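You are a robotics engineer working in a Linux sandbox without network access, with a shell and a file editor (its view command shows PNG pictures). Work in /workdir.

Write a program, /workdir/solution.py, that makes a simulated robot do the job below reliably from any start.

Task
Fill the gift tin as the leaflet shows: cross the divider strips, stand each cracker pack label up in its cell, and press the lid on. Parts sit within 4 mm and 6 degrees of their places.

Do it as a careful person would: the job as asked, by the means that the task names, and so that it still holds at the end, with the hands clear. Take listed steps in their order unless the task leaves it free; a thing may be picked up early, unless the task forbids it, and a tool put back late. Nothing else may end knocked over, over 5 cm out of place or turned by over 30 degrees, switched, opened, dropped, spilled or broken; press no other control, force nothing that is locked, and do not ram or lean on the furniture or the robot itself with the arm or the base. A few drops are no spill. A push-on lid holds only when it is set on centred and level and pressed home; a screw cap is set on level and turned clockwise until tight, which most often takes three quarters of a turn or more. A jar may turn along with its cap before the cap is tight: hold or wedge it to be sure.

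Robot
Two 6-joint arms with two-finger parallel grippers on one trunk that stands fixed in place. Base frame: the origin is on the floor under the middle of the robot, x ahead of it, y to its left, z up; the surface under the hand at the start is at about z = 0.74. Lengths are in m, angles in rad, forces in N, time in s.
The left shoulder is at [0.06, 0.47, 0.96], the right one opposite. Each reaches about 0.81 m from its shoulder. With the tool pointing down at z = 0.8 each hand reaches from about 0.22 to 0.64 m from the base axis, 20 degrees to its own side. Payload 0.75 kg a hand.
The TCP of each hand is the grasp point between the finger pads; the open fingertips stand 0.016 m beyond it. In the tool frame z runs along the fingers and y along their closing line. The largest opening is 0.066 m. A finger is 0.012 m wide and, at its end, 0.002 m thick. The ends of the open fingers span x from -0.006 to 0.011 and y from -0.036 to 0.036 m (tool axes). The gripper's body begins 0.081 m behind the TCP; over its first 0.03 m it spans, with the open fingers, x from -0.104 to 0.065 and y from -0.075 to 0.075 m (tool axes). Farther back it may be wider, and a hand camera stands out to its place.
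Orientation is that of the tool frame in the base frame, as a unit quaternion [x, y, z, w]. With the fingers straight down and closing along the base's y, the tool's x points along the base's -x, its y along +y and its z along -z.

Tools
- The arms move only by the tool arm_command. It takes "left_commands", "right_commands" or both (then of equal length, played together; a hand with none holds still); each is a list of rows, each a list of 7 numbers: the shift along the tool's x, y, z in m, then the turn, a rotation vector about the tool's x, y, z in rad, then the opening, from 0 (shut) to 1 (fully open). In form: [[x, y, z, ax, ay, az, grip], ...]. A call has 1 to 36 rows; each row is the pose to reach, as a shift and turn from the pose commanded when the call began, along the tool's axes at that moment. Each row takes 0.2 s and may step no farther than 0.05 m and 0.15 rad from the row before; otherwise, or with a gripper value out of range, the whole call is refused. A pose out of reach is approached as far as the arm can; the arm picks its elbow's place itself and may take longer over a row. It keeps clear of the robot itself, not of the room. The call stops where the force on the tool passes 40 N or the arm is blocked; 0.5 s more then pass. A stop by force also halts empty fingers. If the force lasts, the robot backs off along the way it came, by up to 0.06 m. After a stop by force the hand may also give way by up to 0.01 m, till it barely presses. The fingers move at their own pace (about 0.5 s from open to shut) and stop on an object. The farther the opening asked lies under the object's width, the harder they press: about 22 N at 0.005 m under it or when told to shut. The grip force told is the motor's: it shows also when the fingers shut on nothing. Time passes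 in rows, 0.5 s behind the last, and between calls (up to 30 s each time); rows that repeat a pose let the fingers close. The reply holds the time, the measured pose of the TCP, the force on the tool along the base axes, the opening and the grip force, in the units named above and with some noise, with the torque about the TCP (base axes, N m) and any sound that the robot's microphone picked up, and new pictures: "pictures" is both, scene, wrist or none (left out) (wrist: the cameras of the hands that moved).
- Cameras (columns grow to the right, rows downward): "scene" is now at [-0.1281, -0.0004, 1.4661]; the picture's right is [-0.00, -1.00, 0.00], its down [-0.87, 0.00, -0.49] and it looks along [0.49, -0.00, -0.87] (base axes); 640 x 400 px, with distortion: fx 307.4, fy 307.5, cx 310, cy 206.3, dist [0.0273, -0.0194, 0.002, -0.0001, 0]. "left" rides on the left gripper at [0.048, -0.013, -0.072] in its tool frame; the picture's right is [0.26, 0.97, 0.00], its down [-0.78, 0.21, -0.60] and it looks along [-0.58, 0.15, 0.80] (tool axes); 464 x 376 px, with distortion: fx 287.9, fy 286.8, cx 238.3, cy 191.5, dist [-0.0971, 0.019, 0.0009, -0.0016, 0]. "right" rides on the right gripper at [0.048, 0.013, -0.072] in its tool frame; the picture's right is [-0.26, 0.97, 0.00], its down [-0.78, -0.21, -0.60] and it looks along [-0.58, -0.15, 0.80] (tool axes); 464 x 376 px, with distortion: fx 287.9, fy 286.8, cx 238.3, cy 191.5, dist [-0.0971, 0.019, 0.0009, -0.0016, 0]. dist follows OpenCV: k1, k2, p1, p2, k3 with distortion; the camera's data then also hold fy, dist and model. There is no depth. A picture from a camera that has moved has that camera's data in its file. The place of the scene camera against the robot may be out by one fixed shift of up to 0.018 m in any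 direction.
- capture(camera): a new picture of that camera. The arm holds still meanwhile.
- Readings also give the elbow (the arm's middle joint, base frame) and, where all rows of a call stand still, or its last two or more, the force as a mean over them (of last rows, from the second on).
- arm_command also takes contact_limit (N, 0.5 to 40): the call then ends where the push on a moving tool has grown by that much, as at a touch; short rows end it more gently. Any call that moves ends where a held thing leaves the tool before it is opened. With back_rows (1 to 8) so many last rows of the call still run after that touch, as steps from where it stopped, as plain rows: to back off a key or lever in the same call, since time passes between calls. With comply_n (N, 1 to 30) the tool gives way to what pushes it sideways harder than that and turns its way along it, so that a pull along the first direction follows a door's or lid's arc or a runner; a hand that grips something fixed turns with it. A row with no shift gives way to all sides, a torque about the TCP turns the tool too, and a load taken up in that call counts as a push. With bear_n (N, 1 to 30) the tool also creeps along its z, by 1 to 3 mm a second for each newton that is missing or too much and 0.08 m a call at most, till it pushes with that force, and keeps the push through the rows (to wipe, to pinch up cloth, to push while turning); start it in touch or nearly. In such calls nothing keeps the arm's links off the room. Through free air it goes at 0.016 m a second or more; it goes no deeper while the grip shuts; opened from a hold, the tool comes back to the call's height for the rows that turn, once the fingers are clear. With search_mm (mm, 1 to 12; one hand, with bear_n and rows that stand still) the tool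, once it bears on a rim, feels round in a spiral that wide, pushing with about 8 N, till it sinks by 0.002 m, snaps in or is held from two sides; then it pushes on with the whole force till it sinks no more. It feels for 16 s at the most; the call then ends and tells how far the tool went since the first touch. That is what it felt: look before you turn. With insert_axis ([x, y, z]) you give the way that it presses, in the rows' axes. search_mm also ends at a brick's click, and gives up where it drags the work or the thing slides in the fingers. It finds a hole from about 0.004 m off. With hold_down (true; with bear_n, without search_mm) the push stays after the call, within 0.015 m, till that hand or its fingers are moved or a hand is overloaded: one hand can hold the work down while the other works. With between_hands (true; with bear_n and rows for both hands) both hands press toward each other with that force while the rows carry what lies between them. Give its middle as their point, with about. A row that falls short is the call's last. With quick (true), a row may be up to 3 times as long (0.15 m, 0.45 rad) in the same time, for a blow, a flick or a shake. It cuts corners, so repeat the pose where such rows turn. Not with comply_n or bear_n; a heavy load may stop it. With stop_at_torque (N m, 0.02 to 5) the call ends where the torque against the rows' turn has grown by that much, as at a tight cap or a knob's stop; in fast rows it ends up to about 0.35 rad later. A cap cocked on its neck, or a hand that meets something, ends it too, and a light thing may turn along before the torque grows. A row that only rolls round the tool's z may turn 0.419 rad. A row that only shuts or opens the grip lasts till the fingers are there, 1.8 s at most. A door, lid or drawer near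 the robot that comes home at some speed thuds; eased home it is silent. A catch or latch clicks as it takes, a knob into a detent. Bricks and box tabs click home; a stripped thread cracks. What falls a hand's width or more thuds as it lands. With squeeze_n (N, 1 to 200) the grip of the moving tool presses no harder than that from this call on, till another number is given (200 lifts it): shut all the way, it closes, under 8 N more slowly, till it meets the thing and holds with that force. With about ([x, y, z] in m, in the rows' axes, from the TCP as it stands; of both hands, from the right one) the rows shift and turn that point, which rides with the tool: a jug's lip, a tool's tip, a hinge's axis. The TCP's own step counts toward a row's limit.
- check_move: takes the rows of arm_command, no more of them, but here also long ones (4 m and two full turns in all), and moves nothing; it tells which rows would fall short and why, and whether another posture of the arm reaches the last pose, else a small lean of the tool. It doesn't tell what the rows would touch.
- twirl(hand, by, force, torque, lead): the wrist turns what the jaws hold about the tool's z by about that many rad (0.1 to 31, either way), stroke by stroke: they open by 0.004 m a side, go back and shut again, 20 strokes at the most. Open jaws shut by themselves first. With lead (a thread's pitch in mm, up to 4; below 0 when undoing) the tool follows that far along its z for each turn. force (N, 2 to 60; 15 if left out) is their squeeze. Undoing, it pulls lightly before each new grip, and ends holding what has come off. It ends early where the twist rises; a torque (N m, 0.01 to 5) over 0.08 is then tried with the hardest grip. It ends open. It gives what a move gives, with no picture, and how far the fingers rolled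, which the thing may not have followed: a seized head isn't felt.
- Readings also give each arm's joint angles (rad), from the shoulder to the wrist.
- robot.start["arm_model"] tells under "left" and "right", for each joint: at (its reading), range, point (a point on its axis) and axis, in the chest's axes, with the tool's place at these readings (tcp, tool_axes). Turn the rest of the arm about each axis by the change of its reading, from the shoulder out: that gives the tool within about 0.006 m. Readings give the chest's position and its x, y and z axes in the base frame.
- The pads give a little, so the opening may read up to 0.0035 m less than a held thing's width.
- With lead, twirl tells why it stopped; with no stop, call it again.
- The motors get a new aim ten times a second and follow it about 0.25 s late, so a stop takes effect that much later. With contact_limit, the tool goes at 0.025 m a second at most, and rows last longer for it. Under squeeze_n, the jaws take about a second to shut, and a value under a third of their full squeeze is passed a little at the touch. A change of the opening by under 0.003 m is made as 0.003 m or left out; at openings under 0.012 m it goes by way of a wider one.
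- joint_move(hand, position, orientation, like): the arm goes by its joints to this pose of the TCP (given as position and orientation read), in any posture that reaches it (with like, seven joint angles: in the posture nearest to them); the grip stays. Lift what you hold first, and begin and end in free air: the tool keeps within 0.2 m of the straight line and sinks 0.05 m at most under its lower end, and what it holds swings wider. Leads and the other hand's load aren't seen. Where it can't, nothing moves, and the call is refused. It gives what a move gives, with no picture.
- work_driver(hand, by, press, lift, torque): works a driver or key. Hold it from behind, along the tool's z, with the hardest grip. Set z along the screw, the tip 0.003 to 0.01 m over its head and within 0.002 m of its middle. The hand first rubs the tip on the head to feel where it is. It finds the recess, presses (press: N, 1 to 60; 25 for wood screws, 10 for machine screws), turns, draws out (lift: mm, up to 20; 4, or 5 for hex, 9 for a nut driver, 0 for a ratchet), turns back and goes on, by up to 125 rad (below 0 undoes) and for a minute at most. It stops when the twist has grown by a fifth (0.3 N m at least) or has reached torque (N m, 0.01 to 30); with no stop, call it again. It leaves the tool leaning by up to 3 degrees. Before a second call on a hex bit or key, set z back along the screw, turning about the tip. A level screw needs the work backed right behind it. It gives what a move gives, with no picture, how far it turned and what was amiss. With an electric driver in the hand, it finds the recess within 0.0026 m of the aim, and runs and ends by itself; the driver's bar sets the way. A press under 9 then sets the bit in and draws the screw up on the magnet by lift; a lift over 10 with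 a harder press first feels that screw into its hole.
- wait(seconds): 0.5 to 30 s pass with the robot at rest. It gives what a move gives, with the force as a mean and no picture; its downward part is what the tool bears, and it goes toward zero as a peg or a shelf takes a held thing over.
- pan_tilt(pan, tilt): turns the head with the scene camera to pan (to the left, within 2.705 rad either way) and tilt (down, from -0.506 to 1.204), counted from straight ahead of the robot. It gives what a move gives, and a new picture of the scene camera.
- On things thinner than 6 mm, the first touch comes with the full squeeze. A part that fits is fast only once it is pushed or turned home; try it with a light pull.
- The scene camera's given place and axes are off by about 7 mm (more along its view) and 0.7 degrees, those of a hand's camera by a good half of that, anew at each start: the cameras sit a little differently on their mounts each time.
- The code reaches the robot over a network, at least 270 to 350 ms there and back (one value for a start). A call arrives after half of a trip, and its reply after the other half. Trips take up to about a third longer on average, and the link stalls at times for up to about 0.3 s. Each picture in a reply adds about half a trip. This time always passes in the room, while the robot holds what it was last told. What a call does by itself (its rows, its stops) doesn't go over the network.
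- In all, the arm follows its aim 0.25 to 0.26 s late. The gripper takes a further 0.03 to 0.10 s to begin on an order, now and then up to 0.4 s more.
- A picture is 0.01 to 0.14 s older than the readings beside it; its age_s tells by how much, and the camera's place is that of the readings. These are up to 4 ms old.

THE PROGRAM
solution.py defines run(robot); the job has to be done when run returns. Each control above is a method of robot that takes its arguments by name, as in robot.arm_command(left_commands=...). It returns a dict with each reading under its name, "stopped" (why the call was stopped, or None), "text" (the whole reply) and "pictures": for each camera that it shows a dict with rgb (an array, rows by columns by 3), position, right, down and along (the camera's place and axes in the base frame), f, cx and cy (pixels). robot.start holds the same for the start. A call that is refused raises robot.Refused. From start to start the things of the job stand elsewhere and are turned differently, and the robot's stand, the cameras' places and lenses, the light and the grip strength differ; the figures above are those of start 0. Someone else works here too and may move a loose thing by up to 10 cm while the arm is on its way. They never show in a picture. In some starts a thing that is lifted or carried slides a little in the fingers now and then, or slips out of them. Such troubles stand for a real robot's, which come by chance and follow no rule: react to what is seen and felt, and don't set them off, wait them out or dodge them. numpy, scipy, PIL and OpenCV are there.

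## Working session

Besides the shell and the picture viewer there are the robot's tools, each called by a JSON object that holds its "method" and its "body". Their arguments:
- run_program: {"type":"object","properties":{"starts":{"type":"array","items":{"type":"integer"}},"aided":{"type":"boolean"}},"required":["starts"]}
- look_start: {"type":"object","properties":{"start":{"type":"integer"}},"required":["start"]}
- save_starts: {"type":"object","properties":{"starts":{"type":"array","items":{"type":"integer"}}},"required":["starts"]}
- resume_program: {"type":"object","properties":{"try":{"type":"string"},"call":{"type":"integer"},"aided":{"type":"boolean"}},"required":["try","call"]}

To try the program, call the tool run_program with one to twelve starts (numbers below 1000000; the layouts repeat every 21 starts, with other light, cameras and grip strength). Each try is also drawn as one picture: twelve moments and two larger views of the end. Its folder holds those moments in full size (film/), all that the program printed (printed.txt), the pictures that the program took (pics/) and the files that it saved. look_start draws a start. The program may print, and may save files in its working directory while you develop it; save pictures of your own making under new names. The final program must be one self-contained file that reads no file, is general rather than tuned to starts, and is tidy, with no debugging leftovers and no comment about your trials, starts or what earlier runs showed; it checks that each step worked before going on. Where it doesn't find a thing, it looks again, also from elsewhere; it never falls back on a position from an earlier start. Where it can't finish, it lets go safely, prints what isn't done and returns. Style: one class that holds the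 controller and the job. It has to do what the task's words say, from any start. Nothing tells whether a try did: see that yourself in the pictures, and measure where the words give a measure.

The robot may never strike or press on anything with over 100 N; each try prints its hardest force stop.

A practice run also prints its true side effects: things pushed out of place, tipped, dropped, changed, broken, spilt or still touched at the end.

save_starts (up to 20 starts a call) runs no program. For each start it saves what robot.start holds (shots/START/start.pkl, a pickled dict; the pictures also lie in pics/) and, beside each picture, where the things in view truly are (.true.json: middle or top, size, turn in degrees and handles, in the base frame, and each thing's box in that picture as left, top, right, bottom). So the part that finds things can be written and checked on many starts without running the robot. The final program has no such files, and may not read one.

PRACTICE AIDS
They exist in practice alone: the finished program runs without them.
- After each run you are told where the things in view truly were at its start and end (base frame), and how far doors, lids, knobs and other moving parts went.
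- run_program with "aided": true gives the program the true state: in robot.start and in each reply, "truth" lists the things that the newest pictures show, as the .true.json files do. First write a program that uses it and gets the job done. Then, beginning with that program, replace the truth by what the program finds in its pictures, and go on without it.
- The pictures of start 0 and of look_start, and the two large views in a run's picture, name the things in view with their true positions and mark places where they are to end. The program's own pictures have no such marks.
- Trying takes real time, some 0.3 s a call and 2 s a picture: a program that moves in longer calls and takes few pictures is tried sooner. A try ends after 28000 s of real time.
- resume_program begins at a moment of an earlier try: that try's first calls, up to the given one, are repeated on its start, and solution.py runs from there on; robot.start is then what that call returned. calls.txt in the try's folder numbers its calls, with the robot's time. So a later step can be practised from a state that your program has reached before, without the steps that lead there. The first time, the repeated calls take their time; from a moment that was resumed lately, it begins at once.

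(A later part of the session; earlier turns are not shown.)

```bash
cd /workdir; cat src/f_job.py
```

```text
    # Looking.

    def tin_model(self):
        return lambda eye: tin_edges(eye, self.seated, self.filled)

    def rack_model(self):
        return lambda eye: rack_edges(eye, self.racked)

    def free_hands(self):
        return [hand for hand in HANDS if not self.load[hand]]

    def holder(self, kind):
        return next((hand for hand in HANDS if self.load[hand] and self.load[hand].kind == kind), None)

    def other_hand(self, hand):
        """Points on the other arm's hand, load and forearm."""
        other = HANDS[hand == "left"]
        pivots = links(other, self.joints(other))[2]
        return np.vstack([carry(self.tool(other), self.body(other)), np.linspace(pivots[2], pivots[3], 12)])

    def go_look(self, hand, target, toward, distance, roll=None):
        self.swing(hand, self.viewpoint(hand, target, toward, distance, roll, self.other_hand(hand)))
        return self.picture(hand)

    def views_of(self, hand, target, distance):
        """Pictures of `target` by this hand's camera: from where it is, then from other sides."""
        yield self.picture(hand)
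        back = unit((SHOULDER[hand] - target) * [1, 1, 0])
        for side in (0.7, -0.7):
            yield self.go_look(hand, target, Z + 0.5 * back + side * np.cross(Z, back), distance)

    def study_tin(self, hand, count):
        """So many pictures of the tin with the wrist turned either way, which calibrate the arm where it will work."""
        middle = carry(self.place("tin"), 0.03 * Z)
        back, views = unit((SHOULDER[hand] - middle) * [1, 1, 0]), []
        for slant, roll in ((0.2, 1.2), (0.8, -1.2), (0.5, 0), (0, -0.6)):
            view = self.go_look(hand, middle, Z + slant * back, 0.23, roll)
            views += [view] if self.see(view, "tin", self.tin_model()) else []
            if len(views) == count:
                return views
        raise RuntimeError("the tin isn't where it was")

    def overviews(self):
        """Pictures of the bench: the last one from the head, then new ones from each free hand in turn."""
        yield self.scene
        for x, hand in product((0.4, 0.58), self.free_hands()):
            view = self.go_look(hand, np.array([x, -0.2 * SIDE[hand], TABLE]), [-0.4, 0, 1], 0.36)
            self.park(hand)
            yield view

    def close_views(self, target, distance, sides=((-0.3, 0),)):
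        """Pictures of `target` from these sides, each by the nearest free hand that gets there."""
        for x, y in sides:
            for hand in sorted(self.free_hands(), key=lambda hand: norm(target - SHOULDER[hand])):
                q = self.viewpoint(hand, target, [x, y, 1], distance, None, self.other_hand(hand))
                if q is not None:
                    self.swing(hand, q)
                    view = self.picture(hand)
                    self.park(hand)
                    yield view
                    break

    def spot(self, thing, model):
        """Finds the thing wherever it stands on the table; what only looks like it from afar is looked at closely."""
        last_yaw = yaw_of(self.place(thing))
        for overview in self.overviews():
            roughs = outlines(overview, self.camera(overview), thing, model, last_yaw)
            if any(self.see(overview, thing, model, 0.55, rough) for rough in roughs):
                return
            for rough in roughs[:2]:
                self.loosen(thing, 0.012, 0.1, rough)
                if any(self.see(view, thing, model) for view in self.close_views(rough[:3, 3], 0.28)):
                    return
        raise RuntimeError(f"the {thing} can't be seen")

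    def wanting(self):
        """The flavours of which fewer packs are known than cells are open."""
        held = [load for load in self.load.values() if load and load.kind == "pack"]
        known = [pack.flavour for pack in self.packs + held]
        return [flavour for flavour in CELLS if known.count(flavour) < len(self.open_cells(flavour))]

    def spot_packs(self):
        """Finds the packs that stand on the table, looking on until all that are still wanted are found."""
        self.packs = []
        for view in self.overviews():
            for pack in find_packs(view, self.camera(view), BENCH_MIDDLE, BENCH_HALF, TABLE + PACK_HEIGHT):
                new = all(norm(pack.top - other.top) > 0.04 for other in self.packs)
                doubted = any(norm(pack.top - top) < 0.02 for top in self.doubted)
                if new and not doubted and not self.over_tin(pack.top) and pack.flavour in self.wanting():
                    self.packs.append(pack)
            if not self.wanting():
                return

    def study_stray(self, flavour, near):
        """How a pack of this flavour lies about `near`, as seen from all sides; None if none is there."""
        views = self.close_views(near, 0.19, ((0.8, 0), (0, 0.8), (-0.8, 0), (0, -0.8)))
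        sights = [(view, self.camera(view)) for view in views]
        stray = sights and fit_pack(sights, flavour, near, self.pack_tops(self.place("tin")))
        return stray if stray and stray.score > 0.48 else None

    def find_stray(self, flavour):
        """Looks for a pack of this flavour that may have fallen over or into the tin; None if there is none."""
        tops, tried = self.pack_tops(self.place("tin")), []
        for overview in self.overviews():
            sight = (overview, self.camera(overview))
            roughs = [fit_pack([sight], flavour, near, tops) for near in wrapper_spots(*sight, flavour)]
            for rough in sorted(roughs, key=lambda rough: -rough.score)[:2]:
                if rough.score > 0.3 and all(norm(rough.middle - other) > 0.03 for other in tried):
                    tried.append(rough.middle)
                    if stray := self.study_stray(flavour, rough.middle):
                        return stray
        return None

    def stands_on_table(self, stray):
        top = stray.pose[:3, 3]
        return stray.pose[2, 2] > 0.95 and top[2] < TABLE + PACK_HEIGHT + 0.012 and not self.over_tin(top)

    def over_tin(self, point):
        return np.abs(carry(inv(self.place("tin")), point)[:2]).max() < TIN_OUTER

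    def look_over(self):
        """Finds all things anew, and with that calibrates the cameras against the arms."""
        self.scene = self.picture("scene")
        self.spot("lid", lid_edges)
        lid = self.place("lid")
        off_tin = norm((lid - self.place("tin"))[:2, 3])
        self.covered = len(self.filled) == 9 and off_tin < norm((lid - self.block)[:2, 3])
        if self.covered:
            moved_along = upright([*lid[:2, 3], TABLE], yaw_of(lid)) if off_tin > 0.03 else None
            return self.loosen("tin", 0.004 + 0.2 * off_tin, 0.05, moved_along)
        self.block = lid
        self.spot("tin", self.tin_model())
        if self.racked:
            self.spot("rack", self.rack_model())
        for hand in self.free_hands():
            views = self.study_tin(hand, 2)
            self.park(hand)
            for flavour in CELLS if self.seated == 4 else ():
                self.filled.update({cell: flavour for cell in self.open_cells(flavour)
                                    if any(self.shows_pack(view, cell) for view in views)})
        if not self.slots_up:
            self.study_rack("right")
        self.spot_packs()

    def sight_pack(self, view, flavour, top):
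        """Where the top of the pack that stands near `top` is, or None."""
        found = find_packs(view, self.camera(view), top, 0.025, top[2])
        roughs = [pack.top for pack in found if pack.flavour == flavour][:1] + [top]
        if any(self.see(view, "pack", pack_edges(flavour), 0.55, upright(rough, 0)) for rough in roughs):
            return np.r_[self.place("pack")[:2, 3], top[2]]
        return None

    def shows_strip(self, view, seat):
        """Whether the top edge of a strip runs within a few millimetres of this seat's."""
        tin = inv(self.camera(view)) @ self.place("tin")
        reach = int(np.ceil(0.002 * view.focal[0] / norm(tin[:3, 3])))
        found = profiles(view, tin, lambda eye: seat_edges(eye, seat, self.filled), reach)
        return found is not None and np.mean(found.answer.max(1) > 10) > 0.75

    def shows_pack(self, view, cell):
        """Whether the pack that belongs in this cell stands in it, label up."""
        flavour, top = next(name for name in CELLS if cell in CELLS[name]), self.cell_top(cell, self.place("tin"))
        guess = inv(self.camera(view)) @ upright(top, 0)
        fit = fit_model(view, guess, pack_edges(flavour), scatter([0.002, 0.002, 0.002], [0.03, 0.03, 0.001]))
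        if fit is None or fit.hits.sum() < 35 or fit.share < 0.6 or flavour_at(view, fit.pose) != flavour:
            return False
        miss = untwist(inv(guess) @ fit.pose)
        return norm(miss[:2]) < 0.006 and miss[2] < 0.005 and norm(miss[3:5]) < 0.1

    # The steps of the job.

    def grips(self, hand, kind):
        least, most = GRIP_WIDTHS[kind]
        return least < self.reading[hand + "_opening"] < most

    def grasp(self, hand, kind, force=200):
        self.squeeze(hand, 0, force)
        require(self.grips(hand, kind), f"the {hand} hand missed the {kind}")

    def take_pack(self, pack, grip):
        """Looks closely at the pack, takes it by its top and lifts it."""
        hand = grip.hand

        def gripping(top):
            poses = [upright(top, grip.heading) @ pack_hold(grip.lean, short) for short in np.arange(7) * 0.002]
            return next((pose for pose in poses if self.solve(hand, pose, margin=0.005) is not None), poses[0])

        self.doubted.append(pack.top)
        self.park(HANDS[hand == "left"])
        self.opening[hand] = WIDEST
        self.swing(hand, self.solve(hand, hover(gripping(pack.top))))
        sightings = (self.sight_pack(view, pack.flavour, pack.top) for view in self.views_of(hand, pack.top, 0.17))
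        top = next((top for top in sightings if top is not None), None)
        require(top is not None, f"a {pack.flavour} pack isn't where it was")
        pack.top, pose = top, gripping(top)
        self.swing(hand, self.solve(hand, hover(pose)))
        self.glide(hand, raised(pose, 0.022), tolerance=0.002)
        last = self.sight_pack(self.picture(hand), pack.flavour, top)
        require(last is not None and norm(last - top) < 0.005, f"a {pack.flavour} pack isn't where it was")
        top, pose = last, gripping(last)
        self.glide(hand, pose, 0.006, 0.0013)
        self.grasp(hand, "pack", PACK_SQUEEZE)
        held = inv(self.tool(hand)) @ upright(top, grip.heading)
        held[1, 3] = 0
        self.load[hand] = Record(kind="pack", pose=held, home=upright(top, grip.heading), flavour=pack.flavour)
        self.packs, self.doubted = [other for other in self.packs if other is not pack], []
        self.glide(hand, raised(pose, PACK_LIFT))

    def check_pack(self, hand):
        """Looks how the pack lies in the hand; gives the picture."""
        view, model = self.picture(hand), pack_edges(self.load[hand].flavour)
        spreads = (scatter([0.004 * slide, 0.0007, 0.004 * slide], [0.01, 0.08 * slide, 0.001]) for slide in (1, 2.5))
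        require(any(self.see_load(view, hand, model, spread) for spread in spreads), "the pack isn't seen in the hand")
        return view

    def let_go(self, hand, opening):
        """Opens the fingers a little and draws them up clear before they open all the way."""
        self.squeeze(hand, opening)
        self.load[hand] = None
        start = self.tool(hand)
        self.glide(hand, raised(start, 0.035), 0.007)
        self.opening[hand] = WIDEST
        self.glide(hand, hover(start))

    def set_aside(self, pack, way):
        """Stands the pack where it is off the tin's way and easy to take later, first clearing what hinders that."""
        def plan_for(pack):
            tops = self.pack_tops(way[0], but=pack)
            return self.plan_aside(self.pack_grips(pack.top, self.free_hands(), way[0], tops), pack.flavour, way, tops)

        plan = plan_for(pack)
        if plan is None:
            self.doubted.append(pack.top)
            grip = next(self.pack_grips(pack.top, self.free_hands(), way[0], []), None)
            require(grip, f"a {pack.flavour} pack is out of reach")
            hindering = self.in_the_way([upright(pack.top, grip.heading) @ grip.hold], WIDEST, but=pack)
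            pack, plan = next(((other, plan) for other in hindering if (plan := plan_for(other))), (pack, None))
            require(plan, f"a {pack.flavour} pack can't be taken")
        self.take_pack(pack, plan.grip)
        self.set_down(plan.grip.hand, plan.place)
        self.packs.append(Record(flavour=pack.flavour, top=plan.place[:3, 3]))

    def right_stray(self, stray):
        """Stands a fallen pack up on a free spot, or else lays it there to be stood up next; gives how it ends."""
        tin = self.place("tin")
        tops = self.pack_tops(tin)
        plan = self.plan_aside(islice(self.stray_grips(stray, tin, tops), 20), stray.flavour, [tin], tops)
        require(plan, f"a fallen {stray.flavour} pack can't be taken")
        hand, pose = plan.grip.hand, plan.grip.pose
        self.opening[hand] = plan.grip.opening
        self.swing(hand, self.solve(hand, hover(pose)))
        self.glide(hand, pose @ shift(-0.04 * Z), tolerance=0.0015)
        self.glide(hand, pose, 0.005, 0.0013, free=False)
        self.grasp(hand, "pack", PACK_SQUEEZE)
        self.load[hand] = Record(kind="pack", pose=inv(plan.grip.hold), home=plan.place, flavour=stray.flavour)
        self.glide(hand, raised(pose, PACK_LIFT))
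        self.set_down(hand, plan.place)
        self.park(hand)
        return self.study_stray(stray.flavour, carry(plan.place, -PACK_HEIGHT / 2 * Z))

    def set_down(self, hand, place):
        """Stands the hand's pack or strip at this place."""
        pose = place @ inv(self.load[hand].pose)
        self.swing(hand, self.solve(hand, raised(pose, PACK_LIFT)))
        self.glide(hand, raised(pose, 0.015), tolerance=0.002 if self.load[hand].kind == "pack" else 0.0006)
        self.glide(hand, pose, 0.004, free=False)
        self.let_go(hand, min(WIDEST, self.reading[hand + "_opening"] + 0.01))

    def put_back(self, hand):
        """Stands the hand's pack or strip where it was taken, or as near to that as the arm reaches."""
        def reaches(place):
            pose = place @ inv(load.pose)
            return self.route(hand, [raised(pose, PACK_LIFT), pose], margin=0.01) is not None

        load = self.load[hand]
        places = (load.home @ shift(along * X) for along in (0, 0.006, -0.006, 0.012, -0.012))
        self.set_down(hand, next(filter(reaches, places), load.home))
        if load.kind == "strip":
            self.racked.append(load.number)

    def bring_tin(self, stages):
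        """Sees to it that the tin stands where the first of these stages, and if it can the later ones, can be done."""
        tin = self.place("tin")
        berthed = self.berth is not None and norm((tin - self.berth)[:2, 3]) < 0.025
< truncated lines 286-381 >
...def watch_tin(self, hand="left", sides=((-0.4, 0.7), (0.6, 0.6), (-0.8, 0.1))):
        """Slanting pictures of the tin from these sides (as for the left hand), clear of the other arm."""
        middle = carry(self.place("tin"), 0.07 * Z)
        for x, y in sides:
            q = self.viewpoint(hand, middle, [x, -SIDE[hand] * y, 1], 0.27, None, self.other_hand(hand))
            if q is not None:
                self.swing(hand, q)
                yield self.picture(hand)
                self.park(hand)

    def see_tin(self, view):
        return self.see(self.behind_loads(view), "tin", self.tin_model())

    def sight_across_strip(self, hand):
        """Measures how the strip lies in the hand, in a picture of its face that also shows the tin."""
        strip = self.tool(hand) @ self.load[hand].pose
        along, face = strip[:2, 0], strip[:2, 1] * np.sign(strip[:2, 1].sum())
        for view in self.watch_tin("left", (face, face + 0.6 * along, face - 0.6 * along)):
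            require(self.see_tin(view), "the tin isn't where it was")
            for slide in (1, 3):
                spread = scatter([0.004 * slide, 0.0003, 0.004 * slide], [0.005, 0.06 * slide, 0.003])
                if self.see_load(whiteness(view), hand, strip_edges, spread):
                    return
        raise RuntimeError("the strip in the hand can't be seen")

    def set_strip(self):
        """Brings the strip in askew, so that its ends pass the rim, turns it straight and slides it down."""
        hand = "right"
        if not self.load[hand]:
            self.take_strip()
        load = self.load[hand]
        plan = self.plan_seat(load.pose, self.seated, self.place("tin"))
        require(plan, "the strip's seat is out of reach")

        def seated(height, askew=0.0, aside=0.0):
            seat = self.place("tin") @ plan.seat
            outward = -np.sign(carry(inv(seat), SHOULDER[hand])[1])
            return seat @ upright([0, outward * aside, height], askew) @ inv(load.pose)

        for aside in (-0.0004, -0.0014, 0.0006, -0.0024, 0.0016):
            self.swing(hand, self.solve(hand, seated(STRIP_LIFT)))
            self.sight_across_strip(hand)
            if self.seated >= 2 and slot_room(load.pose) < 0.0005:
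                self.put_back(hand)
                raise RuntimeError("the strip was held too near a slot")
            self.glide(hand, seated(0.068, plan.askew), 0.008, 0.0015)
            self.glide(hand, seated(0.05, plan.askew), 0.005, 0.001)
            self.glide(hand, seated(0.05), 0.005, free=False)
            self.loosen("tin", 0.002, 0.015)
            require(any(self.see_tin(self.picture(camera)) for camera in (hand, "left")), "the tin isn't where it was")
            self.glide(hand, seated(0.039, 0, aside), 0.003, 0.001)
            if self.work_down(hand, seated(-0.001, 0, aside)):
                break
            for height, askew in ((0.05, 0), (0.05, plan.askew), (STRIP_LIFT, plan.askew)):
                self.glide(hand, seated(height, askew), 0.004, free=False)
            self.loosen("tin", 0.004, 0.04)
        else:
            raise RuntimeError("the strip catches above its seat")
        self.let_go(hand, 0.014)
        self.loosen("tin", 0.002, 0.01)
        self.seated += 1
        self.park(hand)
        require(any(self.see_tin(view) and self.shows_strip(view, self.seated - 1) for view in self.watch_tin()),
                "the strip isn't in its seat")
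        self.park("left")

    def set_pack(self, flavour):
        """Puts a pack of this flavour into a cell, the hardest to reach first, or else brings one nearer."""
        hand = self.holder("pack")
        if hand is None:
            tin, cells = self.place("tin"), self.open_cells(flavour)
            packs = [pack for pack in self.packs if pack.flavour == flavour]
            require(packs, f"no {flavour} pack can be seen")
            plans = [(pack, self.plan_pack(pack.top, cells, HANDS, tin, self.pack_tops(tin, pack))) for pack in packs]
            if not any(plan for _, plan in plans):
                return self.set_aside(min(packs, key=lambda pack: pack.top[0]), [tin])
            pack, plan = max(((pack, plan) for pack, plan in plans if plan), key=lambda entry: entry[1].cost)
            self.take_pack(pack, plan.grip)
            hand = plan.grip.hand
        self.lower_pack(hand)

    def lower_pack(self, hand):
        """Stands the hand's pack in a cell of its flavour and checks that it does."""
        load = self.load[hand]

        def plan():
            tin = self.place("tin")
            drops = [(cell, self.plan_drop(hand, load.pose, self.cell_top(cell, tin), tin, self.pack_tops(tin)))
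                     for cell in self.open_cells(load.flavour)]
            require(any(drop for _, drop in drops), "the pack's cell is out of reach")
            return min(((cell, drop) for cell, drop in drops if drop), key=lambda entry: entry[1].cost)

        def standing(height):
            return raised(upright(self.cell_top(cell, self.place("tin")), drop.heading) @ inv(load.pose), height)

        for _ in range(3):
            (cell, drop), held = plan(), load.pose
            self.swing(hand, self.solve(hand, standing(PACK_LIFT)))
            view = self.check_pack(hand)
            if norm(carry(load.pose, SHAPES["pack"]) - carry(held, SHAPES["pack"]), axis=1).max() < 0.004:
                break
        if not self.see_tin(view):
            other = HANDS[hand == "left"]
            require(any(map(self.see_tin, self.watch_tin(other))), "the tin isn't where it was")
            self.park(other)
        self.glide(hand, standing(0.065), 0.008, 0.0012)
        self.glide(hand, standing(0.04), 0.007, 0.001)
        for height in (0.028, drop.height):
            require(self.sinks_to(hand, standing(height)), "the pack catches above its cell")
        self.settle(hand, standing(drop.height), 0.0008, free=False)
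        self.let_go(hand, PACK_RELEASE)
        self.loosen("tin", 0.001, 0.005)
        views = self.views_of(hand, self.cell_top(cell, self.place("tin")), 0.2)
        require(any(self.shows_pack(view, cell) for view in views), "the pack doesn't stand in its cell")
        self.filled[cell] = load.flavour

    def check_filling(self):
        """Sees to it that all nine packs still stand in their cells."""
        self.park("right")
        unseen = list(self.filled)
        for view in filter(self.see_tin, self.watch_tin("left", ((0, 0.1), (0.5, 0.3), (-0.4, 0.3)))):
            unseen = [cell for cell in unseen if not self.shows_pack(view, cell)]
            if not unseen:
                return self.park("left")
        self.filled = {cell: flavour for cell, flavour in self.filled.items() if cell not in unseen}
        raise RuntimeError("not all packs can be seen in their cells")

    def take_lid(self):
        """Takes the lid off its block by one edge."""
        hand = "right"
        self.opening[hand] = WIDEST
        middle = self.place("lid")[:3, 3]
        self.swing(hand, self.viewpoint(hand, middle, [-0.2, 0, 1], 0.25, 0))
        views = self.views_of(hand, middle, 0.25)
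        require(any(self.see(view, "lid", lid_edges) for view in views), "the lid isn't where it was")
        plan = self.plan_lid(self.place("tin"))
        require(plan, "the lid is out of reach")

        def holding(back=0.0):
            return self.place("lid") @ plan.hold @ shift(-back * Z)

        self.swing(hand, self.solve(hand, raised(holding(0.03), 0.08), plan.near))
        require(self.see(self.picture(hand), "lid", lid_edges, 0.4), "the lid isn't where it was")
        self.block = self.place("lid")
        self.opening[hand] = 0.045
        self.glide(hand, holding(0.025), 0.008)
        self.glide(hand, holding(), 0.004, 0.001)
        self.grasp(hand, "lid")
        self.load[hand] = Record(kind="lid", pose=plan.held, taken=holding())
        self.snapped = False
        for height in (0.03, 0.06, LID_CARRY - holding()[2, 3]):
            self.glide(hand, raised(holding(), height), 0.006)
            require(self.grips(hand, "lid"), "the lid sags in the fingers")

    def return_lid(self, hand):
        """Lays the lid back on its block; one that sags is brought in higher, its far side beyond the block."""
        taken, now = self.load[hand].taken, self.tool(hand)
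        if norm((now - taken)[:2, 3]) > 0.01:
            ahead = 0.035 * unit((self.block - taken)[:3, 3] * [1, 1, 0])
            way = [raised(taken, LID_CARRY - taken[2, 3])]
            if not self.grips(hand, "lid"):
                way = [shift(ahead + height * Z) @ taken for height in (0.17, 0.125)] + way
            self.glide(hand, raised(now, way[0][2, 3] - now[2, 3]), 0.006, free=False)
            for pose in way:
                self.glide(hand, pose, free=False)
        self.glide(hand, taken, 0.004, free=False)
        self.squeeze(hand, 0.045)
        self.load[hand] = None

    def lay_lid(self):
        """Hooks the lid's far side over the rim, draws it back against it and lets the near side down."""
        hand = "right"
        load = self.load[hand]
        plan = self.plan_cover(load.pose, self.joints(hand), self.place("tin"))
        require(plan, "the lid can't be brought over the tin")

        def hooked(overshoot, height):
            return self.place("tin") @ lid_hooked(plan.quarter, plan.slope, overshoot, height) @ inv(load.pose)

        require(any(map(self.see_tin, self.watch_tin())), "the tin isn't where it was")
        self.glide(hand, hooked(0.004, LID_CARRY - hooked(0, 0)[2, 3]), 0.012)
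        for spread in (scatter(0.005, 0.05), scatter(0.002, 0.02)):
            require(self.grips(hand, "lid"), "the lid sags in the fingers")
            require(self.see_load(self.picture("left"), hand, lid_edges, spread), "the lid in the hand can't be seen")
            self.glide(hand, hooked(0.004, 0.022), 0.005, 0.0007)
        self.glide(hand, hooked(0.004, 0.004), 0.002, free=False)
        self.glide(hand, hooked(-0.003, 0.002), 0.002, free=False)
        self.squeeze(hand, 0.026)
        self.load[hand] = None
        away = shift(0.025 * (self.place("tin") @ QUARTERS[plan.quarter])[:3, 0]) @ self.tool(hand)
        self.glide(hand, raised(away, 0.002), 0.003, free=False)
        self.covered = True
        self.loosen("tin", 0.003, 0.02)
        self.glide(hand, raised(away, 0.08))
        self.park(hand)

    def lean(self, hand):
        """Leans down with the fingertips, harder and harder, till a little after the lid is heard to snap."""
        q = self.joints(hand)
        rest, give = self.lead(hand, q, np.zeros(6)), -jacobian(hand, q)[2] / STIFFNESS
        for push in np.arange(12, 70, 5):
            aims = list(np.linspace(self.aim[hand], rest + push * give, 5)[1:])
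            going = self.send(hand, aims + aims[-1:] * 3)
            if not going or self.reading[hand + "_force"][2] > (23 if self.snapped else 33):
                break
        self.send(hand, np.linspace(self.aim[hand], rest, 4)[1:])

    def sight_cover(self):
        """The pose of the lid that lies on the tin, in the tin's frame."""
        for view in self.watch_tin("left", ((0.8, 0.8), (-0.8, 0.8), (0, 0.7))):
            self.see(view, "tin", foot_edges)
            tin = inv(self.camera(view)) @ self.place("tin")
            for guess in (tin @ shift((LID_SEATED + 0.005) * Z), inv(self.camera(view)) @ self.place("lid")):
                fit = fit_model(view, guess, lid_edges, scatter(0.006, 0.04))
                if fit and fit.share > 0.6 and norm((inv(tin) @ fit.pose)[:2, 3]) < 0.08:
                    lid = inv(tin) @ fit.pose
                    return lid @ QUARTERS[round(-yaw_of(lid) / (np.pi / 2)) % 4]
        raise RuntimeError("the lid doesn't lie on the tin")

    def nudge_lid(self, lid):
        """Pushes the lid, which rests on the rim at `lid`, in from the side on which it hangs over and down."""
        rims = [carry(inv(quarter) @ lid @ quarter, LID_HALF * X) for quarter in QUARTERS]
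        side = max(range(4), key=lambda k: rims[k][0] - 0.5 * rims[k][2])
        along = np.clip(-2 * yaw_of(lid), -0.06, 0.06)
        touch = carry(lid @ QUARTERS[side], [LID_HALF + 0.01, along, -0.006])
        tin, outward = self.place("tin"), (self.place("tin") @ QUARTERS[side])[:3, 0]
        travel = max(0, touch @ QUARTERS[side][:3, 0] - LID_HALF - 0.01) + 0.004
        plans = []
        for hand, lean, facing in product(HANDS, (0, 0.25, 0.45, -0.2, -0.35), (1, -1)):
            pose = pinch(tin @ upright(touch, (side + 1 - facing) * np.pi / 2), facing * lean)
            start, end = shift(0.007 * outward) @ pose, shift(-travel * outward) @ pose
            path = self.route(hand, [raised(start, 0.06), start, end], margin=0.05)
            if path is not None and path[:, 4].min() > 0.2 and self.headroom([start], 0.001, 0.009, lid=False) > 0.008:
                cost = max(lean, -3 * lean) + strain(path) + 0.03 * abs(path[0, 5]) + (hand != "left")
                plans.append(Record(cost=cost, hand=hand, start=start, end=end))
        require(plans, "the lid's edge is out of reach")
        plan = min(plans, key=cost_of)
        self.park(HANDS[plan.hand == "left"])
        self.opening[plan.hand] = 0
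        self.swing(plan.hand, self.solve(plan.hand, raised(plan.start, 0.06)))
        self.glide(plan.hand, raised(plan.start, 0.02), 0.008, 0.0015)
        self.glide(plan.hand, plan.start, 0.005, 0.001)
        self.glide(plan.hand, plan.end, 0.0015, free=False)
        self.glide(plan.hand, plan.start, 0.005)
        self.glide(plan.hand, raised(plan.start, 0.06))
        self.loosen("tin", 0.003, 0.02)
        self.opening[plan.hand] = WIDEST
        self.park("right")

    def press_lid(self):
        """Nudges the lid till it lies level around the rim, then presses it home."""
        def lies_level(lid):
            return lid[2, 3] < LID_SEATED + 0.0035 and norm(lid[2, :2]) < 0.03

        hand, lid = "left", self.sight_cover()
        for _ in range(6):
            if not lies_level(lid):
                self.nudge_lid(lid)
                lid = self.sight_cover()
        require(lies_level(lid), "the lid rests on the rim")
        middle = carry(self.place("tin"), [*lid[:2, 3], LID_SEATED + 0.007])
        poses = (pinch(upright(middle, heading), 0) for heading in np.arange(8) * np.pi / 4)
        pose = min(poses, key=lambda pose: np.inf if (q := self.solve(hand, pose, margin=0.1)) is None else abs(q[5]))
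        self.opening[hand] = 0
        self.swing(hand, self.solve(hand, raised(pose, 0.05)))
        self.glide(hand, raised(pose, 0.012), 0.006, 0.002)
        self.glide(hand, raised(pose, -0.004), 0.002, free=False)
        self.lean(hand)
        self.glide(hand, raised(pose, 0.06))
        self.opening[hand] = WIDEST
        require(self.snapped and lies_level(self.sight_cover()), "the lid isn't home")
        self.closed = True
```

```bash
cd /workdir; cat src/g_work.py src/z_run.py; ls runs/051_start422 runs/051_start422/pics | head -80; cat runs/051_start422/printed.txt
```

```text
    # The job as a whole.

    def wake(self):
        """Takes both arms from where they start to their resting places and turns the head to the bench."""
        for hand in HANDS:
            self.view(hand, self.reading)
        self.call("pan_tilt", pan=0, tilt=1.0)
        for hand in HANDS:
            self.jump(hand, self.parking(hand))

    def withdraw(self, hand):
        """Takes the hand straight up and out of the way. It keeps a pack or a strip, but lays the lid back."""
        if self.load[hand]:
            self.send(hand, [self.aim[hand]] * 7)
            if self.reading[hand + "_opening"] < SHUT:
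                self.load[hand] = None
            elif self.load[hand].kind == "lid":
                self.return_lid(hand)
        if not self.load[hand] and self.opening[hand] == 0:
            self.squeeze(hand, min(WIDEST, self.reading[hand + "_opening"] + 0.012))
        lack = 0.01 - self.altitude(self.tool(hand), self.body(hand))
        if lack > 0 and not self.load[hand] and self.tool(hand)[2, 2] > -0.5:
            self.glide(hand, self.tool(hand) @ shift(-0.03 * Z), 0.005, free=False)
        if lack > 0:
            inward = unit((SHOULDER[hand] - self.tool(hand)[:3, 3]) * [1, 1, 0])
            goals = (shift(lack * (Z + slope * inward)) @ self.tool(hand) for slope in (0, 0.3, -0.3, 0.8))
            goal = next((goal for goal in goals if self.solve(hand, goal, self.joints(hand)) is not None), None)
            if goal is not None:
                self.glide(hand, goal, 0.006, free=False)
        if not self.load[hand]:
            self.opening[hand] = WIDEST
        self.park(hand)

    def withdraw_both(self, returned=()):
        """Takes both hands out of the way; loads of the kinds in `returned` go back to where they were taken."""
        for hand in sorted(HANDS, key=lambda hand: (hand != "left" or not self.holder("lid"), -self.tool(hand)[2, 3])):
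            self.withdraw(hand)
        for hand in filter(None, map(self.holder, returned)):
            self.put_back(hand)
            self.park(hand)

    def take_stock(self):
        """Finds all things anew, and stands up the packs that have fallen."""
        self.look_over()
        while stray := next(filter(None, map(self.find_stray, self.wanting())), None):
            for _ in range(4):
                if stray and not self.stands_on_table(stray):
                    stray = self.right_stray(stray)
            require(stray and self.stands_on_table(stray), "a fallen pack won't stand up")
            self.packs.append(Record(flavour=stray.flavour, top=np.r_[stray.pose[:2, 3], TABLE + PACK_HEIGHT]))

    def next_step(self):
        """Does the next step of the leaflet."""
        flavour = next((flavour for flavour in CELLS if self.open_cells(flavour)), None)
        if self.seated < 4:
            self.bring_tin(["strip", "strips", "packs", "lid"])
            self.set_strip()
        elif flavour:
            self.bring_tin(["packs", "lid"])
            self.set_pack(flavour)
        elif self.covered:
            self.press_lid()
        else:
            self.bring_tin(["lid"])
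            self.check_filling()
            self.take_lid()
            self.lay_lid()

    def undone(self):
        """The parts of the job that are still to do."""
        return ([f"divider strip {seat + 1}" for seat in range(self.seated, 4)]
                + [f"a {flavour} pack" for flavour in CELLS for _ in self.open_cells(flavour)]
                + ["laying the lid on"] * (not self.covered) + ["pressing the lid home"] * (not self.closed))

    def attempt(self, *steps):
        """Runs the steps one after the other; tells whether they all went well."""
        try:
            for step in steps:
                step()
        except (RuntimeError, ValueError, self.robot.Refused) as setback:
            print(f"Setback: {setback}.")
            return False
        return True

    def work(self):
        """Goes through the job, starting afresh from what is seen after each setback."""
        going, fewest = self.attempt(self.wake, self.take_stock), np.inf
        while not self.closed and self.setbacks < MOST_SETBACKS:
            if len(self.undone()) < fewest:
                fewest, self.setbacks = len(self.undone()), 0
            if going:
                going = self.attempt(self.next_step)
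            else:
                self.setbacks += 1
                going = self.attempt(lambda: self.withdraw_both(["pack", "strip"][:self.setbacks - 1]), self.take_stock)
        any(self.attempt(lambda: self.withdraw_both(["pack", "strip"])) for _ in range(3))
        print("The tin is filled and closed." if self.closed else f"Not done: {', '.join(self.undone())}.")


def run(robot):
    GiftTinJob(robot).work()
runs/051_start422:
calls.txt
film
film.png
pics
printed.txt
solution.py

runs/051_start422/pics:
000_left.json
000_left.png
000_right.json
000_right.png
000_scene.json
000_scene.png
001_scene.json
001_scene.png
004_scene.json
004_scene.png
007_left.json
007_left.png
011_left.json
011_left.png
016_right.json
016_right.png
020_right.json
020_right.png
025_right.json
025_right.png
030_left.json
030_left.png
032_left.json
032_left.png
053_right.json
053_right.png
065_scene.json
065_scene.png
067_left.json
067_left.png
071_left.json
071_left.png
076_right.json
076_right.png
081_right.json
081_right.png
086_left.json
086_left.png
089_left.json
089_left.png
104_left.json
104_left.png
107_left.json
107_left.png
117_scene.json
117_scene.png
119_left.json
119_left.png
123_left.json
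123_left.png
126_right.json
126_right.png
130_right.json
130_right.png
134_left.json
134_left.png
136_left.json
136_left.png
155_left.json
155_left.png
172_left.json
172_left.png
176_left.json
176_left.png
179_right.json
179_right.png
181_right.json
181_right.png
187_right.json
187_right.png
197_left.json
Setback: the right hand missed the wall.
Setback: the left arm was stopped.
Setback: the left arm was stopped.
Setback: the pack isn't seen in the hand.
Setback: the left arm was stopped.
Setback: the left arm was stopped.
Setback: the left arm was stopped.
Setback: the left arm was stopped.
Setback: the left arm was stopped.
Setback: the left arm was stopped.
Setback: the left arm was stopped.
Setback: the left arm was stopped.
Not done: a seaweed pack, a soy pack, a soy pack, a soy pack, a soy pack, laying the lid on, pressing the lid home.
```

```bash
cd /workdir; sed -n 283,383p src/f_job.py
```

```text
        """Sees to it that the tin stands where the first of these stages, and if it can the later ones, can be done."""
        tin = self.place("tin")
        berthed = self.berth is not None and norm((tin - self.berth)[:2, 3]) < 0.025
        if self.awkwardness(tin, stages[:1] if berthed else stages, 1.5 if berthed else 0.5) < np.inf:
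            return
        way = next(filter(None, (self.plan_way(stages[:count]) for count in range(len(stages), 0, -1))), None)
        if way is None:
            return
        for _ in range(12):
            drag = self.plan_drag(way, self.free_hands())
            require(drag, "the tin is out of reach")
            if not drag.blocking:
                return self.drag_tin(drag, way)
            self.set_aside(min(drag.blocking, key=lambda pack: pack.top[0]), way)
        raise RuntimeError("the tin's way can't be cleared")

    def drag_tin(self, drag, way):
        """Takes the tin by a wall and draws it along `way`."""
        hand = drag.hand
        self.park(HANDS[hand == "left"])
        self.study_tin(hand, 1)
        pose = self.place("tin") @ drag.hold
        require(norm((pose - way[0] @ drag.hold)[:3, 3]) < 0.01, "the tin isn't where it was")
        self.opening[hand] = 0.016 if self.filled else 0.024
        self.swing(hand, self.solve(hand, hover(pose)))
        self.glide(hand, raised(pose, 0.025), tolerance=0.002)
        self.glide(hand, pose, 0.006, 0.0015)
        self.grasp(hand, "wall")
        fine = [step for start, end in zip(way, way[1:]) for step in between(start, end, (0.5, 1))]
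        path = self.route(hand, [raised(tin @ drag.hold, 0.002) for tin in fine], self.joints(hand))
        require(path is not None and self.follow(hand, path, free=False), "the tin couldn't be drawn near")
        self.glide(hand, way[-1] @ drag.hold, 0.003, free=False)
        tin = self.tool(hand) @ inv(drag.hold)
        self.loosen("tin", 0.005, 0.05, upright([*tin[:2, 3], TABLE], yaw_of(tin)))
        self.berth = way[-1]
        self.let_go(hand, 0.016)
        for hand in sorted(HANDS, key=lambda other: other != drag.hand):
            if not self.load[hand]:
                self.study_tin(hand, 2)
                self.park(hand)

    def read_slots(self, view):
        """Tells the strips with their slots up by the gaps in their top edges."""
        white, gaps = whiteness(view), {}
        for strip in self.racked:
            to_camera, depths = inv(self.camera(view)) @ self.strip_pose(strip), []
            for middle in (-CELL / 2, CELL / 2):
                line = carry(to_camera, np.outer(middle + np.arange(-0.012, 0.0121, 0.0005), X) - 0.0007 * Z)
                if in_sight(view, line).all():
                    shade = sample(white.rgb, project(view, line))[:, 0]
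                    depths.append(1 - shade[14:-14].min() / np.median(shade))
            gaps[strip] = np.mean(depths) if depths else np.nan
        order = sorted(gaps, key=gaps.get, reverse=True)
        if np.isnan(list(gaps.values())).any() or gaps[order[1]] < 2 * gaps[order[2]]:
            return False
        self.slots_up = {strip: strip in order[:2] for strip in order}
        return True

    def study_rack(self, hand):
        """Finds out which strips have their slots up."""
        middle = carry(self.place("rack"), RACK_TOP * Z)
        self.swing(hand, self.viewpoint(hand, middle, Z, 0.2, None, self.other_hand(hand)))
        require(any(self.see(view, "rack", self.rack_model()) and self.read_slots(view)
                    for view in self.views_of(hand, middle, 0.2)), "the strips can't be told apart")
        self.park(hand)

    def clear_rack(self):
        """Sets aside the packs that stand close to the rack."""
        for pack in list(self.packs):
            if (np.abs(carry(inv(self.place("rack")), pack.top)[:2]) - RACK_HALF).max() < 0.048:
                self.set_aside(pack, [self.place("tin")])

    def take_strip(self):
        """Draws the strip for the next seat out of the rack."""
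        hand, choices = "right", (self.plan_strips(self.place("tin"), count) for count in (4, 1))
        choice = next((choice for choice in choices if choice.strips), None)
        if choice is None:
            self.clear_rack()
            raise RuntimeError("the next strip is out of reach")
        strip, plan = choice.strips[0], choice.plans[0]
        self.opening[hand] = WIDEST
        self.swing(hand, self.solve(hand, hover(self.strip_pose(strip) @ plan.hold)))
        views = self.views_of(hand, self.strip_pose(strip)[:3, 3], 0.2)
        require(any(self.see(view, "rack", self.rack_model()) for view in views), "the rack isn't where it was")
        pose = self.strip_pose(strip) @ plan.hold
        self.swing(hand, self.solve(hand, hover(pose)))
        self.opening[hand] = plan.opening
        self.glide(hand, raised(pose, 0.032), tolerance=0.0015)
        self.glide(hand, pose, 0.005, 0.001)
        self.grasp(hand, "strip")
        held = inv(self.tool(hand)) @ self.strip_pose(strip)
        held[1, 3] = 0
        self.load[hand] = Record(kind="strip", pose=held, home=self.strip_pose(strip), number=strip)
        self.racked.remove(strip)
        self.loosen("rack", 0.002, 0.01)
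        self.glide(hand, raised(pose, 0.02), 0.005)
        self.glide(hand, raised(pose, 0.08))

    def watch_tin(self, hand="left", sides=((-0.4, 0.7), (0.6, 0.6), (-0.8, 0.1))):
        """Slanting pictures of the tin from these sides (as for the left hand), clear of the other arm."""
        middle = carry(self.place("tin"), 0.07 * Z)
```

View /workdir/runs/051_start422/film.png

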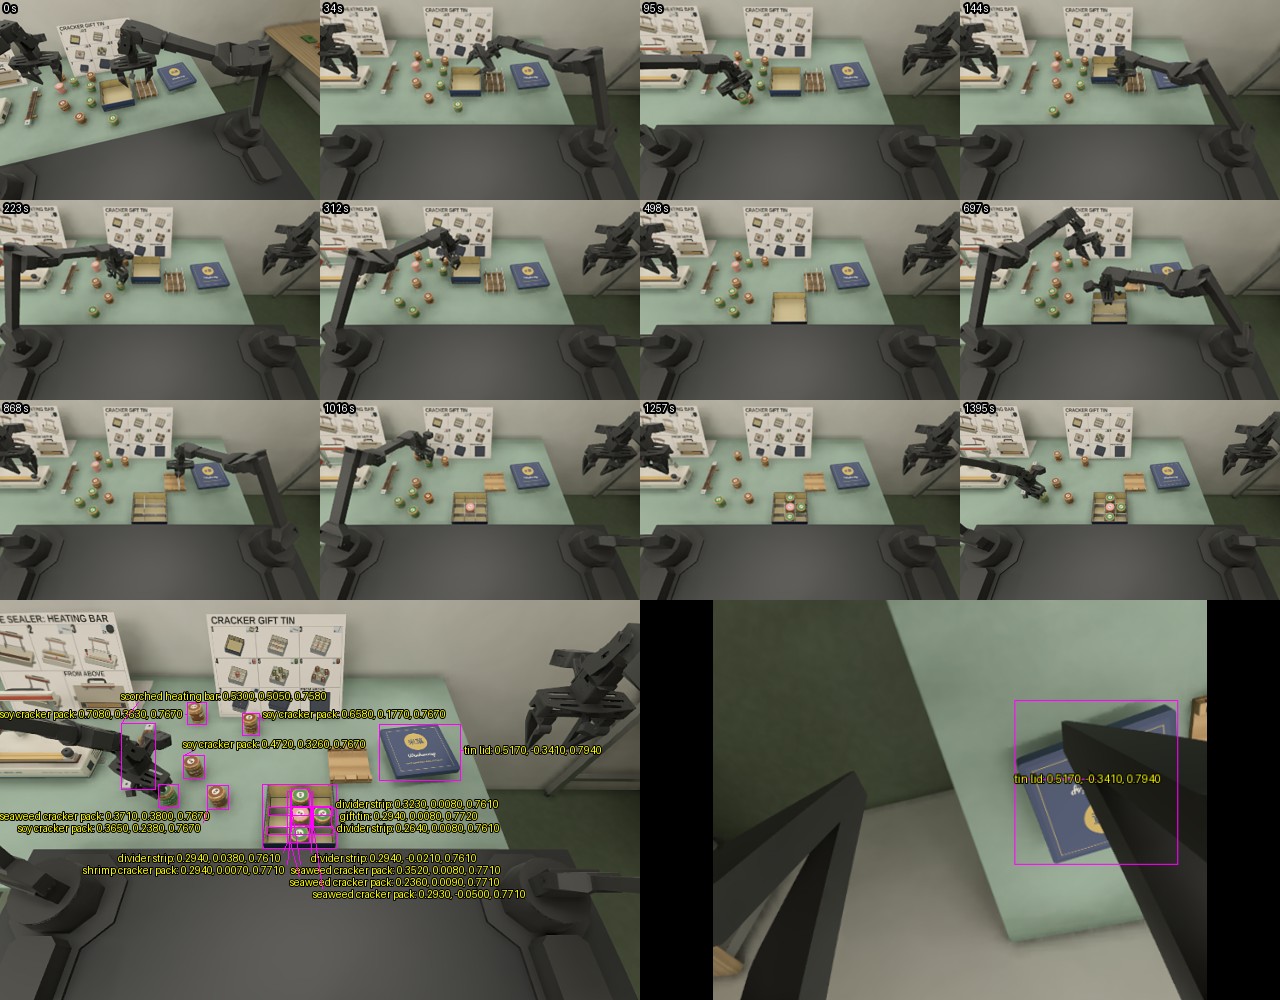

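```bash
cd /workdir; wc -l runs/051_start422/calls.txt; head -5 runs/051_start422/calls.txt; tail -90 runs/051_start422/calls.txt | cut -c1-200; cat dev/pp.py
```

```text
436 runs/051_start422/calls.txt
1 1.6 s pan_tilt
2 3.5 s joint_move
3 5.8 s joint_move
4 6.1 s capture
5 12.9 s arm_command
347 1126.8 s arm_command
348 1130.3 s arm_command
349 1131.3 s joint_move
350 1131.7 s capture
351 1134.5 s arm_command
352 1137.7 s arm_command
353 1140.6 s arm_command
354 1144.1 s arm_command
355 1146.5 s arm_command
356 1149.0 s arm_command
357 1150.6 s arm_command
358 1153.8 s arm_command
359 1157.2 s arm_command
360 1157.6 s capture
361 1164.0 s arm_command
362 1167.7 s arm_command
363 1168.0 s capture
364 1171.7 s arm_command
365 1172.1 s capture
366 1175.6 s arm_command
367 1179.1 s arm_command
368 1182.1 s arm_command
369 1184.4 s arm_command
370 1187.9 s arm_command
371 1191.3 s arm_command
372 1192.5 s joint_move
373 1193.0 s capture
374 1199.6 s arm_command
375 1200.0 s capture
376 1207.0 s arm_command
377 1208.9 s arm_command
378 1209.2 s capture
379 1215.6 s arm_command
380 1223.1 s arm_command
381 1223.4 s capture
382 1225.9 s arm_command
383 1228.7 s arm_command
384 1235.2 s arm_command
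385 1238.9 s arm_command
386 1242.3 s arm_command
387 1244.9 s arm_command
388 1247.4 s arm_command
389 1252.2 s arm_command
390 1255.7 s arm_command
391 1256.8 s joint_move
392 1260.5 s arm_command
393 1264.0 s arm_command
394 1266.6 s arm_command
395 1268.9 s arm_command
396 1273.8 s arm_command
397 1277.3 s arm_command
398 1278.4 s joint_move
399 1282.0 s arm_command
400 1285.5 s arm_command
401 1288.0 s arm_command
402 1290.2 s arm_command
403 1295.1 s arm_command
404 1298.6 s arm_command
405 1299.7 s joint_move
406 1303.4 s arm_command
407 1306.9 s arm_command
408 1309.3 s arm_command
409 1311.6 s arm_command
410 1316.5 s arm_command
411 1319.9 s arm_command
412 1321.0 s joint_move
413 1324.6 s arm_command
414 1328.1 s arm_command
415 1330.5 s arm_command
416 1332.8 s arm_command
417 1337.7 s arm_command
418 1341.1 s arm_command
419 1342.2 s joint_move
420 1345.9 s arm_command
421 1349.4 s arm_command
422 1351.9 s arm_command
423 1354.2 s arm_command
424 1359.0 s arm_command
425 1362.6 s arm_command
426 1363.7 s joint_move
427 1367.3 s arm_command
428 1370.7 s arm_command
429 1373.1 s arm_command
430 1375.5 s arm_command
431 1380.5 s arm_command
432 1384.0 s arm_command
433 1385.1 s joint_move
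434 1388.8 s arm_command
435 1392.2 s arm_command
436 1395.0 s arm_command
exec(open('/workdir/dev/lib.py').read())
ims=[]
for a in sys.argv[2:]:
    f=glob.glob(f'/workdir/runs/{sys.argv[1]}/pics/{a}_*.png')[0]; im=np.array(Image.open(f).convert('RGB'))
    if im.shape[1]>464: im=im[:376,88:552].copy()
    cv2.putText(im,f.split('/')[-1][:-4],(4,16),0,.55,(255,0,0),2); ims.append(im)
sheet(ims,4)
```

```bash
cd /workdir; ls runs/051_start422/pics | grep png | tail -22 | tr '\n' ' '; python3 dev/pp.py 051_start422 350 360 363 365 373 375 378 381; cat dev/lib.py; cat dev/e20.py; cat rs.sh mk.sh
```

```text
336_left.png 343_left.png 344_left.png 352_left.png 354_left.png 356_left.png 364_left.png 372_left.png 374_left.png 376_left.png 383_left.png 391_left.png 393_left.png 395_left.png 402_left.png 413_left.png 416_left.png 418_left.png 426_scene.png 428_right.png 431_right.png 434_left.png import sys,pickle,glob,numpy as np,cv2
from PIL import Image
exec(compile(''.join(open(f).read() for f in sorted(glob.glob('/workdir/src/[a-y]*.py'))),'/workdir/solution.py','exec'))
np.set_printoptions(linewidth=200,suppress=True,precision=2)
def load(run): return pickle.load(open(glob.glob(f'/workdir/runs/{run}')[0]+'/log.pkl','rb'))
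def sheet(ims,cols,scale=1,path='/workdir/tmp/a.png'):
    if scale!=1: ims=[cv2.resize(i,None,fx=scale,fy=scale,interpolation=cv2.INTER_CUBIC if scale>1 else cv2.INTER_AREA) for i in ims]
    H=max(i.shape[0] for i in ims); W=max(i.shape[1] for i in ims)
    rows=-(-len(ims)//cols); out=np.zeros((rows*H,cols*W,3),np.uint8)
    for k,i in enumerate(ims): out[k//cols*H:k//cols*H+i.shape[0],k%cols*W:k%cols*W+i.shape[1]]=i
    Image.fromarray(out).save(path)
def pics(L): return [(e['tag'],c,p,e) for e in L for c,p in (e['o'].get('pictures') or {}).items()]
def draw(v,T,P,im=None,col=(255,0,0),sc=1,r=12):
    if im is None: im=cv2.resize(v.rgb.astype(np.uint8),None,fx=sc,fy=sc,interpolation=cv2.INTER_CUBIC)
    Q=carry(T,P); uv=project(v,Q)
    for (u,w),q in zip(uv,Q):
        if q[2]>0.005 and abs(u)<2000 and abs(w)<2000: cv2.circle(im,(int(((u+.5)*sc-.5)*16),int(((w+.5)*sc-.5)*16)),r,col,-1,cv2.LINE_AA,4)
    return im
def drawfit(v,f,sc=1,txt='',im=None):
    if f is None: return cv2.resize(v.rgb.astype(np.uint8),None,fx=sc,fy=sc)
    im=draw(v,f.pose,f.edges[f.hits,:3],im,(0,255,0),sc); draw(v,f.pose,f.edges[~f.hits,:3],im,(255,0,0),sc); cv2.putText(im,txt,(3,12),0,.45,(255,0,0),1); return im
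def readpose(o,h): return frame(Rotation.from_quat(o[h+'_orientation']).as_matrix(),o[h+'_position'])
def readq(o,h): return np.delete(o[h+'_joint angles'],2)
def calib(v,h,w):
    N=camera_mount(h); A=adjoint(N); S=A@np.diag(np.array([.004]*3+[.005]*3)**2)@A.T
    return fit_model(v,inv(N),lambda eye:finger_edges(w),S)

def rect(v,T,o,ex,ey,xs,ys,res=.2,grid=10,gain=1.1):
    x=np.arange(*xs,res); y=np.arange(*ys,res)[::-1]
    P=(np.array(o)+x[None,:,None]*np.array(ex)+y[:,None,None]*np.array(ey))/1000
    uv=project(v,carry(T,P)).astype(np.float32)
    im=np.clip(cv2.remap(v.rgb,uv[...,0],uv[...,1],cv2.INTER_CUBIC)*gain,0,255).astype(np.uint8)
    for g in range(int(np.ceil(xs[0]/grid))*grid,int(xs[1]),grid):
        u=int(round((g-xs[0])/res)); im[::6,u]=(255,0,0); cv2.putText(im,str(g),(u+1,10),0,.35,(0,0,255))
    for g in range(int(np.ceil(ys[0]/grid))*grid,int(ys[1]),grid):
        u=len(y)-1-int(round((g-ys[0])/res)); im[u,::6]=(255,0,0); cv2.putText(im,str(g),(0,u-1),0,.35,(0,0,255))
    return im

import json
def truth_of(s):
    out=[]
    for k in (s,s+21,s-21):
      for c in ('scene','left','right'):
        try: T=json.load(open(f'/workdir/shots/{k}/pics/000_{c}.true.json'))['things']
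        except FileNotFoundError: continue
        for t in T:
            if not any(u['name']==t['name'] and np.linalg.norm(np.subtract(u['centre'],t['centre']))<.01 for u in out): out.append(t)
    return out
def fake(s=0):
    return GiftTinJob(Record(start=pickle.load(open(f'/workdir/shots/{s}/start.pkl','rb'))))
def job_at(e):
    j=GiftTinJob(Record(start=e['o'])); j.__dict__.update(pickle.loads(e['job'])); return j

def staged(s):
    j=fake(s); tr=truth_of(s)
    for k,n,z in (('tin','gift',TABLE),('lid','tin lid',.803)):
        t=[t for t in tr if n in t['name']][0]; j.loosen(k,.01,.04,upright([*t['centre'][:2],z],wrap(np.radians(t['yaw']),np.pi/2)))
    t=[t for t in tr if 'divider' in t['name']]; j.loosen('rack',.01,.04,upright([*np.mean([x['centre'] for x in t],0)[:2],TABLE],wrap(np.radians(t[0]['yaw']),np.pi)))
    j.slots_up={0:True,1:True,2:False,3:False}; j.block=j.place("lid"); j.packs=[Record(flavour=t['name'].split()[0],top=np.array([*t['centre'][:2],.794])) for t in tr if 'pack' in t['name']]
    j.bare_table=lambda spot: not(spot[0]>.35 and spot[1]>.36)
    return j
import builtins
def print(*a,**k):
    if a and str(a[0]).startswith('Setback'):
        t=traceback.extract_tb(sys.exc_info()[2]); a=('@',len(SPY[0].log)-1+SPY[0].log[0].get('offset',0),'/'.join(f.name for f in t if f.name not in('attempt','require','next_step','<lambda>'))[-50:],a[0][8:])
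    builtins.print(*a,**k)
SPY=[]
def report(spy):
    L=spy.log; k=[i for i,e in enumerate(L) if 'take_lid' in e['tag'] and len(pickle.loads(e['job'])['filled'])==9]
    seen={}
    for e in L[:k[0] if k else None]:
        tr=(e['o'].get('truth') or []) if e['o'].get('pictures') else []
        T=[t for t in tr if 'gift' in t['name']]
        if not T: continue
        T=upright(T[0]['centre'],wrap(np.radians(T[0]['yaw']),np.pi/2))
        for t in tr:
            p=carry(inv(T),t['centre'])
            if 'pack' in t['name'] and np.abs(p[:2]).max()<.09:
                c=np.rint(p[:2]/CELL); seen[tuple(c)]=(norm(p[:2]-c*CELL)*1000,p[2]*1000,t['tilt'])
    if seen: print('packs',len(seen),'worst',np.max(list(seen.values()),0))
def experiment(job,spy):
    SPY.append(spy)
    if 'RUN' in globals(): restore(job,RUN,CALL); job.wake=job.withdraw_both; globals().get('prepare',lambda j:0)(job)
    job.work(); report(spy)

_fit=fit_pack
def fit_pack(sights,flavour,near,tops):
    f=_fit(sights,flavour,near,tops)
    if len(sights)>1:
        t=min(truth(SPY[0],flavour),key=lambda t:norm(t['centre']-f.middle),default=None)
        print('fit',len(SPY[0].log)-1+SPY[0].log[0].get('offset',0),'%.2f'%f.score,'tilt %.0f'%np.degrees(np.arccos(f.pose[2,2])),t and ('%.0f mm'%(norm(t['centre']-f.middle)*1000),t['tilt']))
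    return f
_aside=GiftTinJob.plan_aside
def aside(self,*a):
    p=_aside(self,*a)
    if p and hasattr(p.grip,'opening'): print('grip',p.grip.hand,p.grip.opening,p.grip.lying)
    return p
GiftTinJob.plan_aside=aside
#!/bin/bash
# rs.sh RUN CALL [experiment]
cd /workdir; (echo "RUN,CALL='$1',$2"; cat ${3:-dev/e12.py}) > tmp/e.py; ./mk.sh tmp/e.py
#!/bin/bash
# usage: mk.sh dev/eN.py  (experiment)  |  mk.sh (final)
cd /workdir
if [ -n "$1" ]; then cat src/[a-y]*.py dev/spy.py $1 > solution.py; else cat src/*.py > solution.py; fi
python3 -m py_compile solution.py && rm -rf __pycache__Traceback (most recent call last):
  File "/workdir/dev/pp.py", line 4, in <module>
    f=glob.glob(f'/workdir/runs/{sys.argv[1]}/pics/{a}_*.png')[0]; im=np.array(Image.open(f).convert('RGB'))
      ~~~~~~~~~~~~~~~~~~~~~~~~~~~~~~~~~~~~~~~~~~~~~~~~~~~~~~~~^^^
IndexError: list index out of range
```

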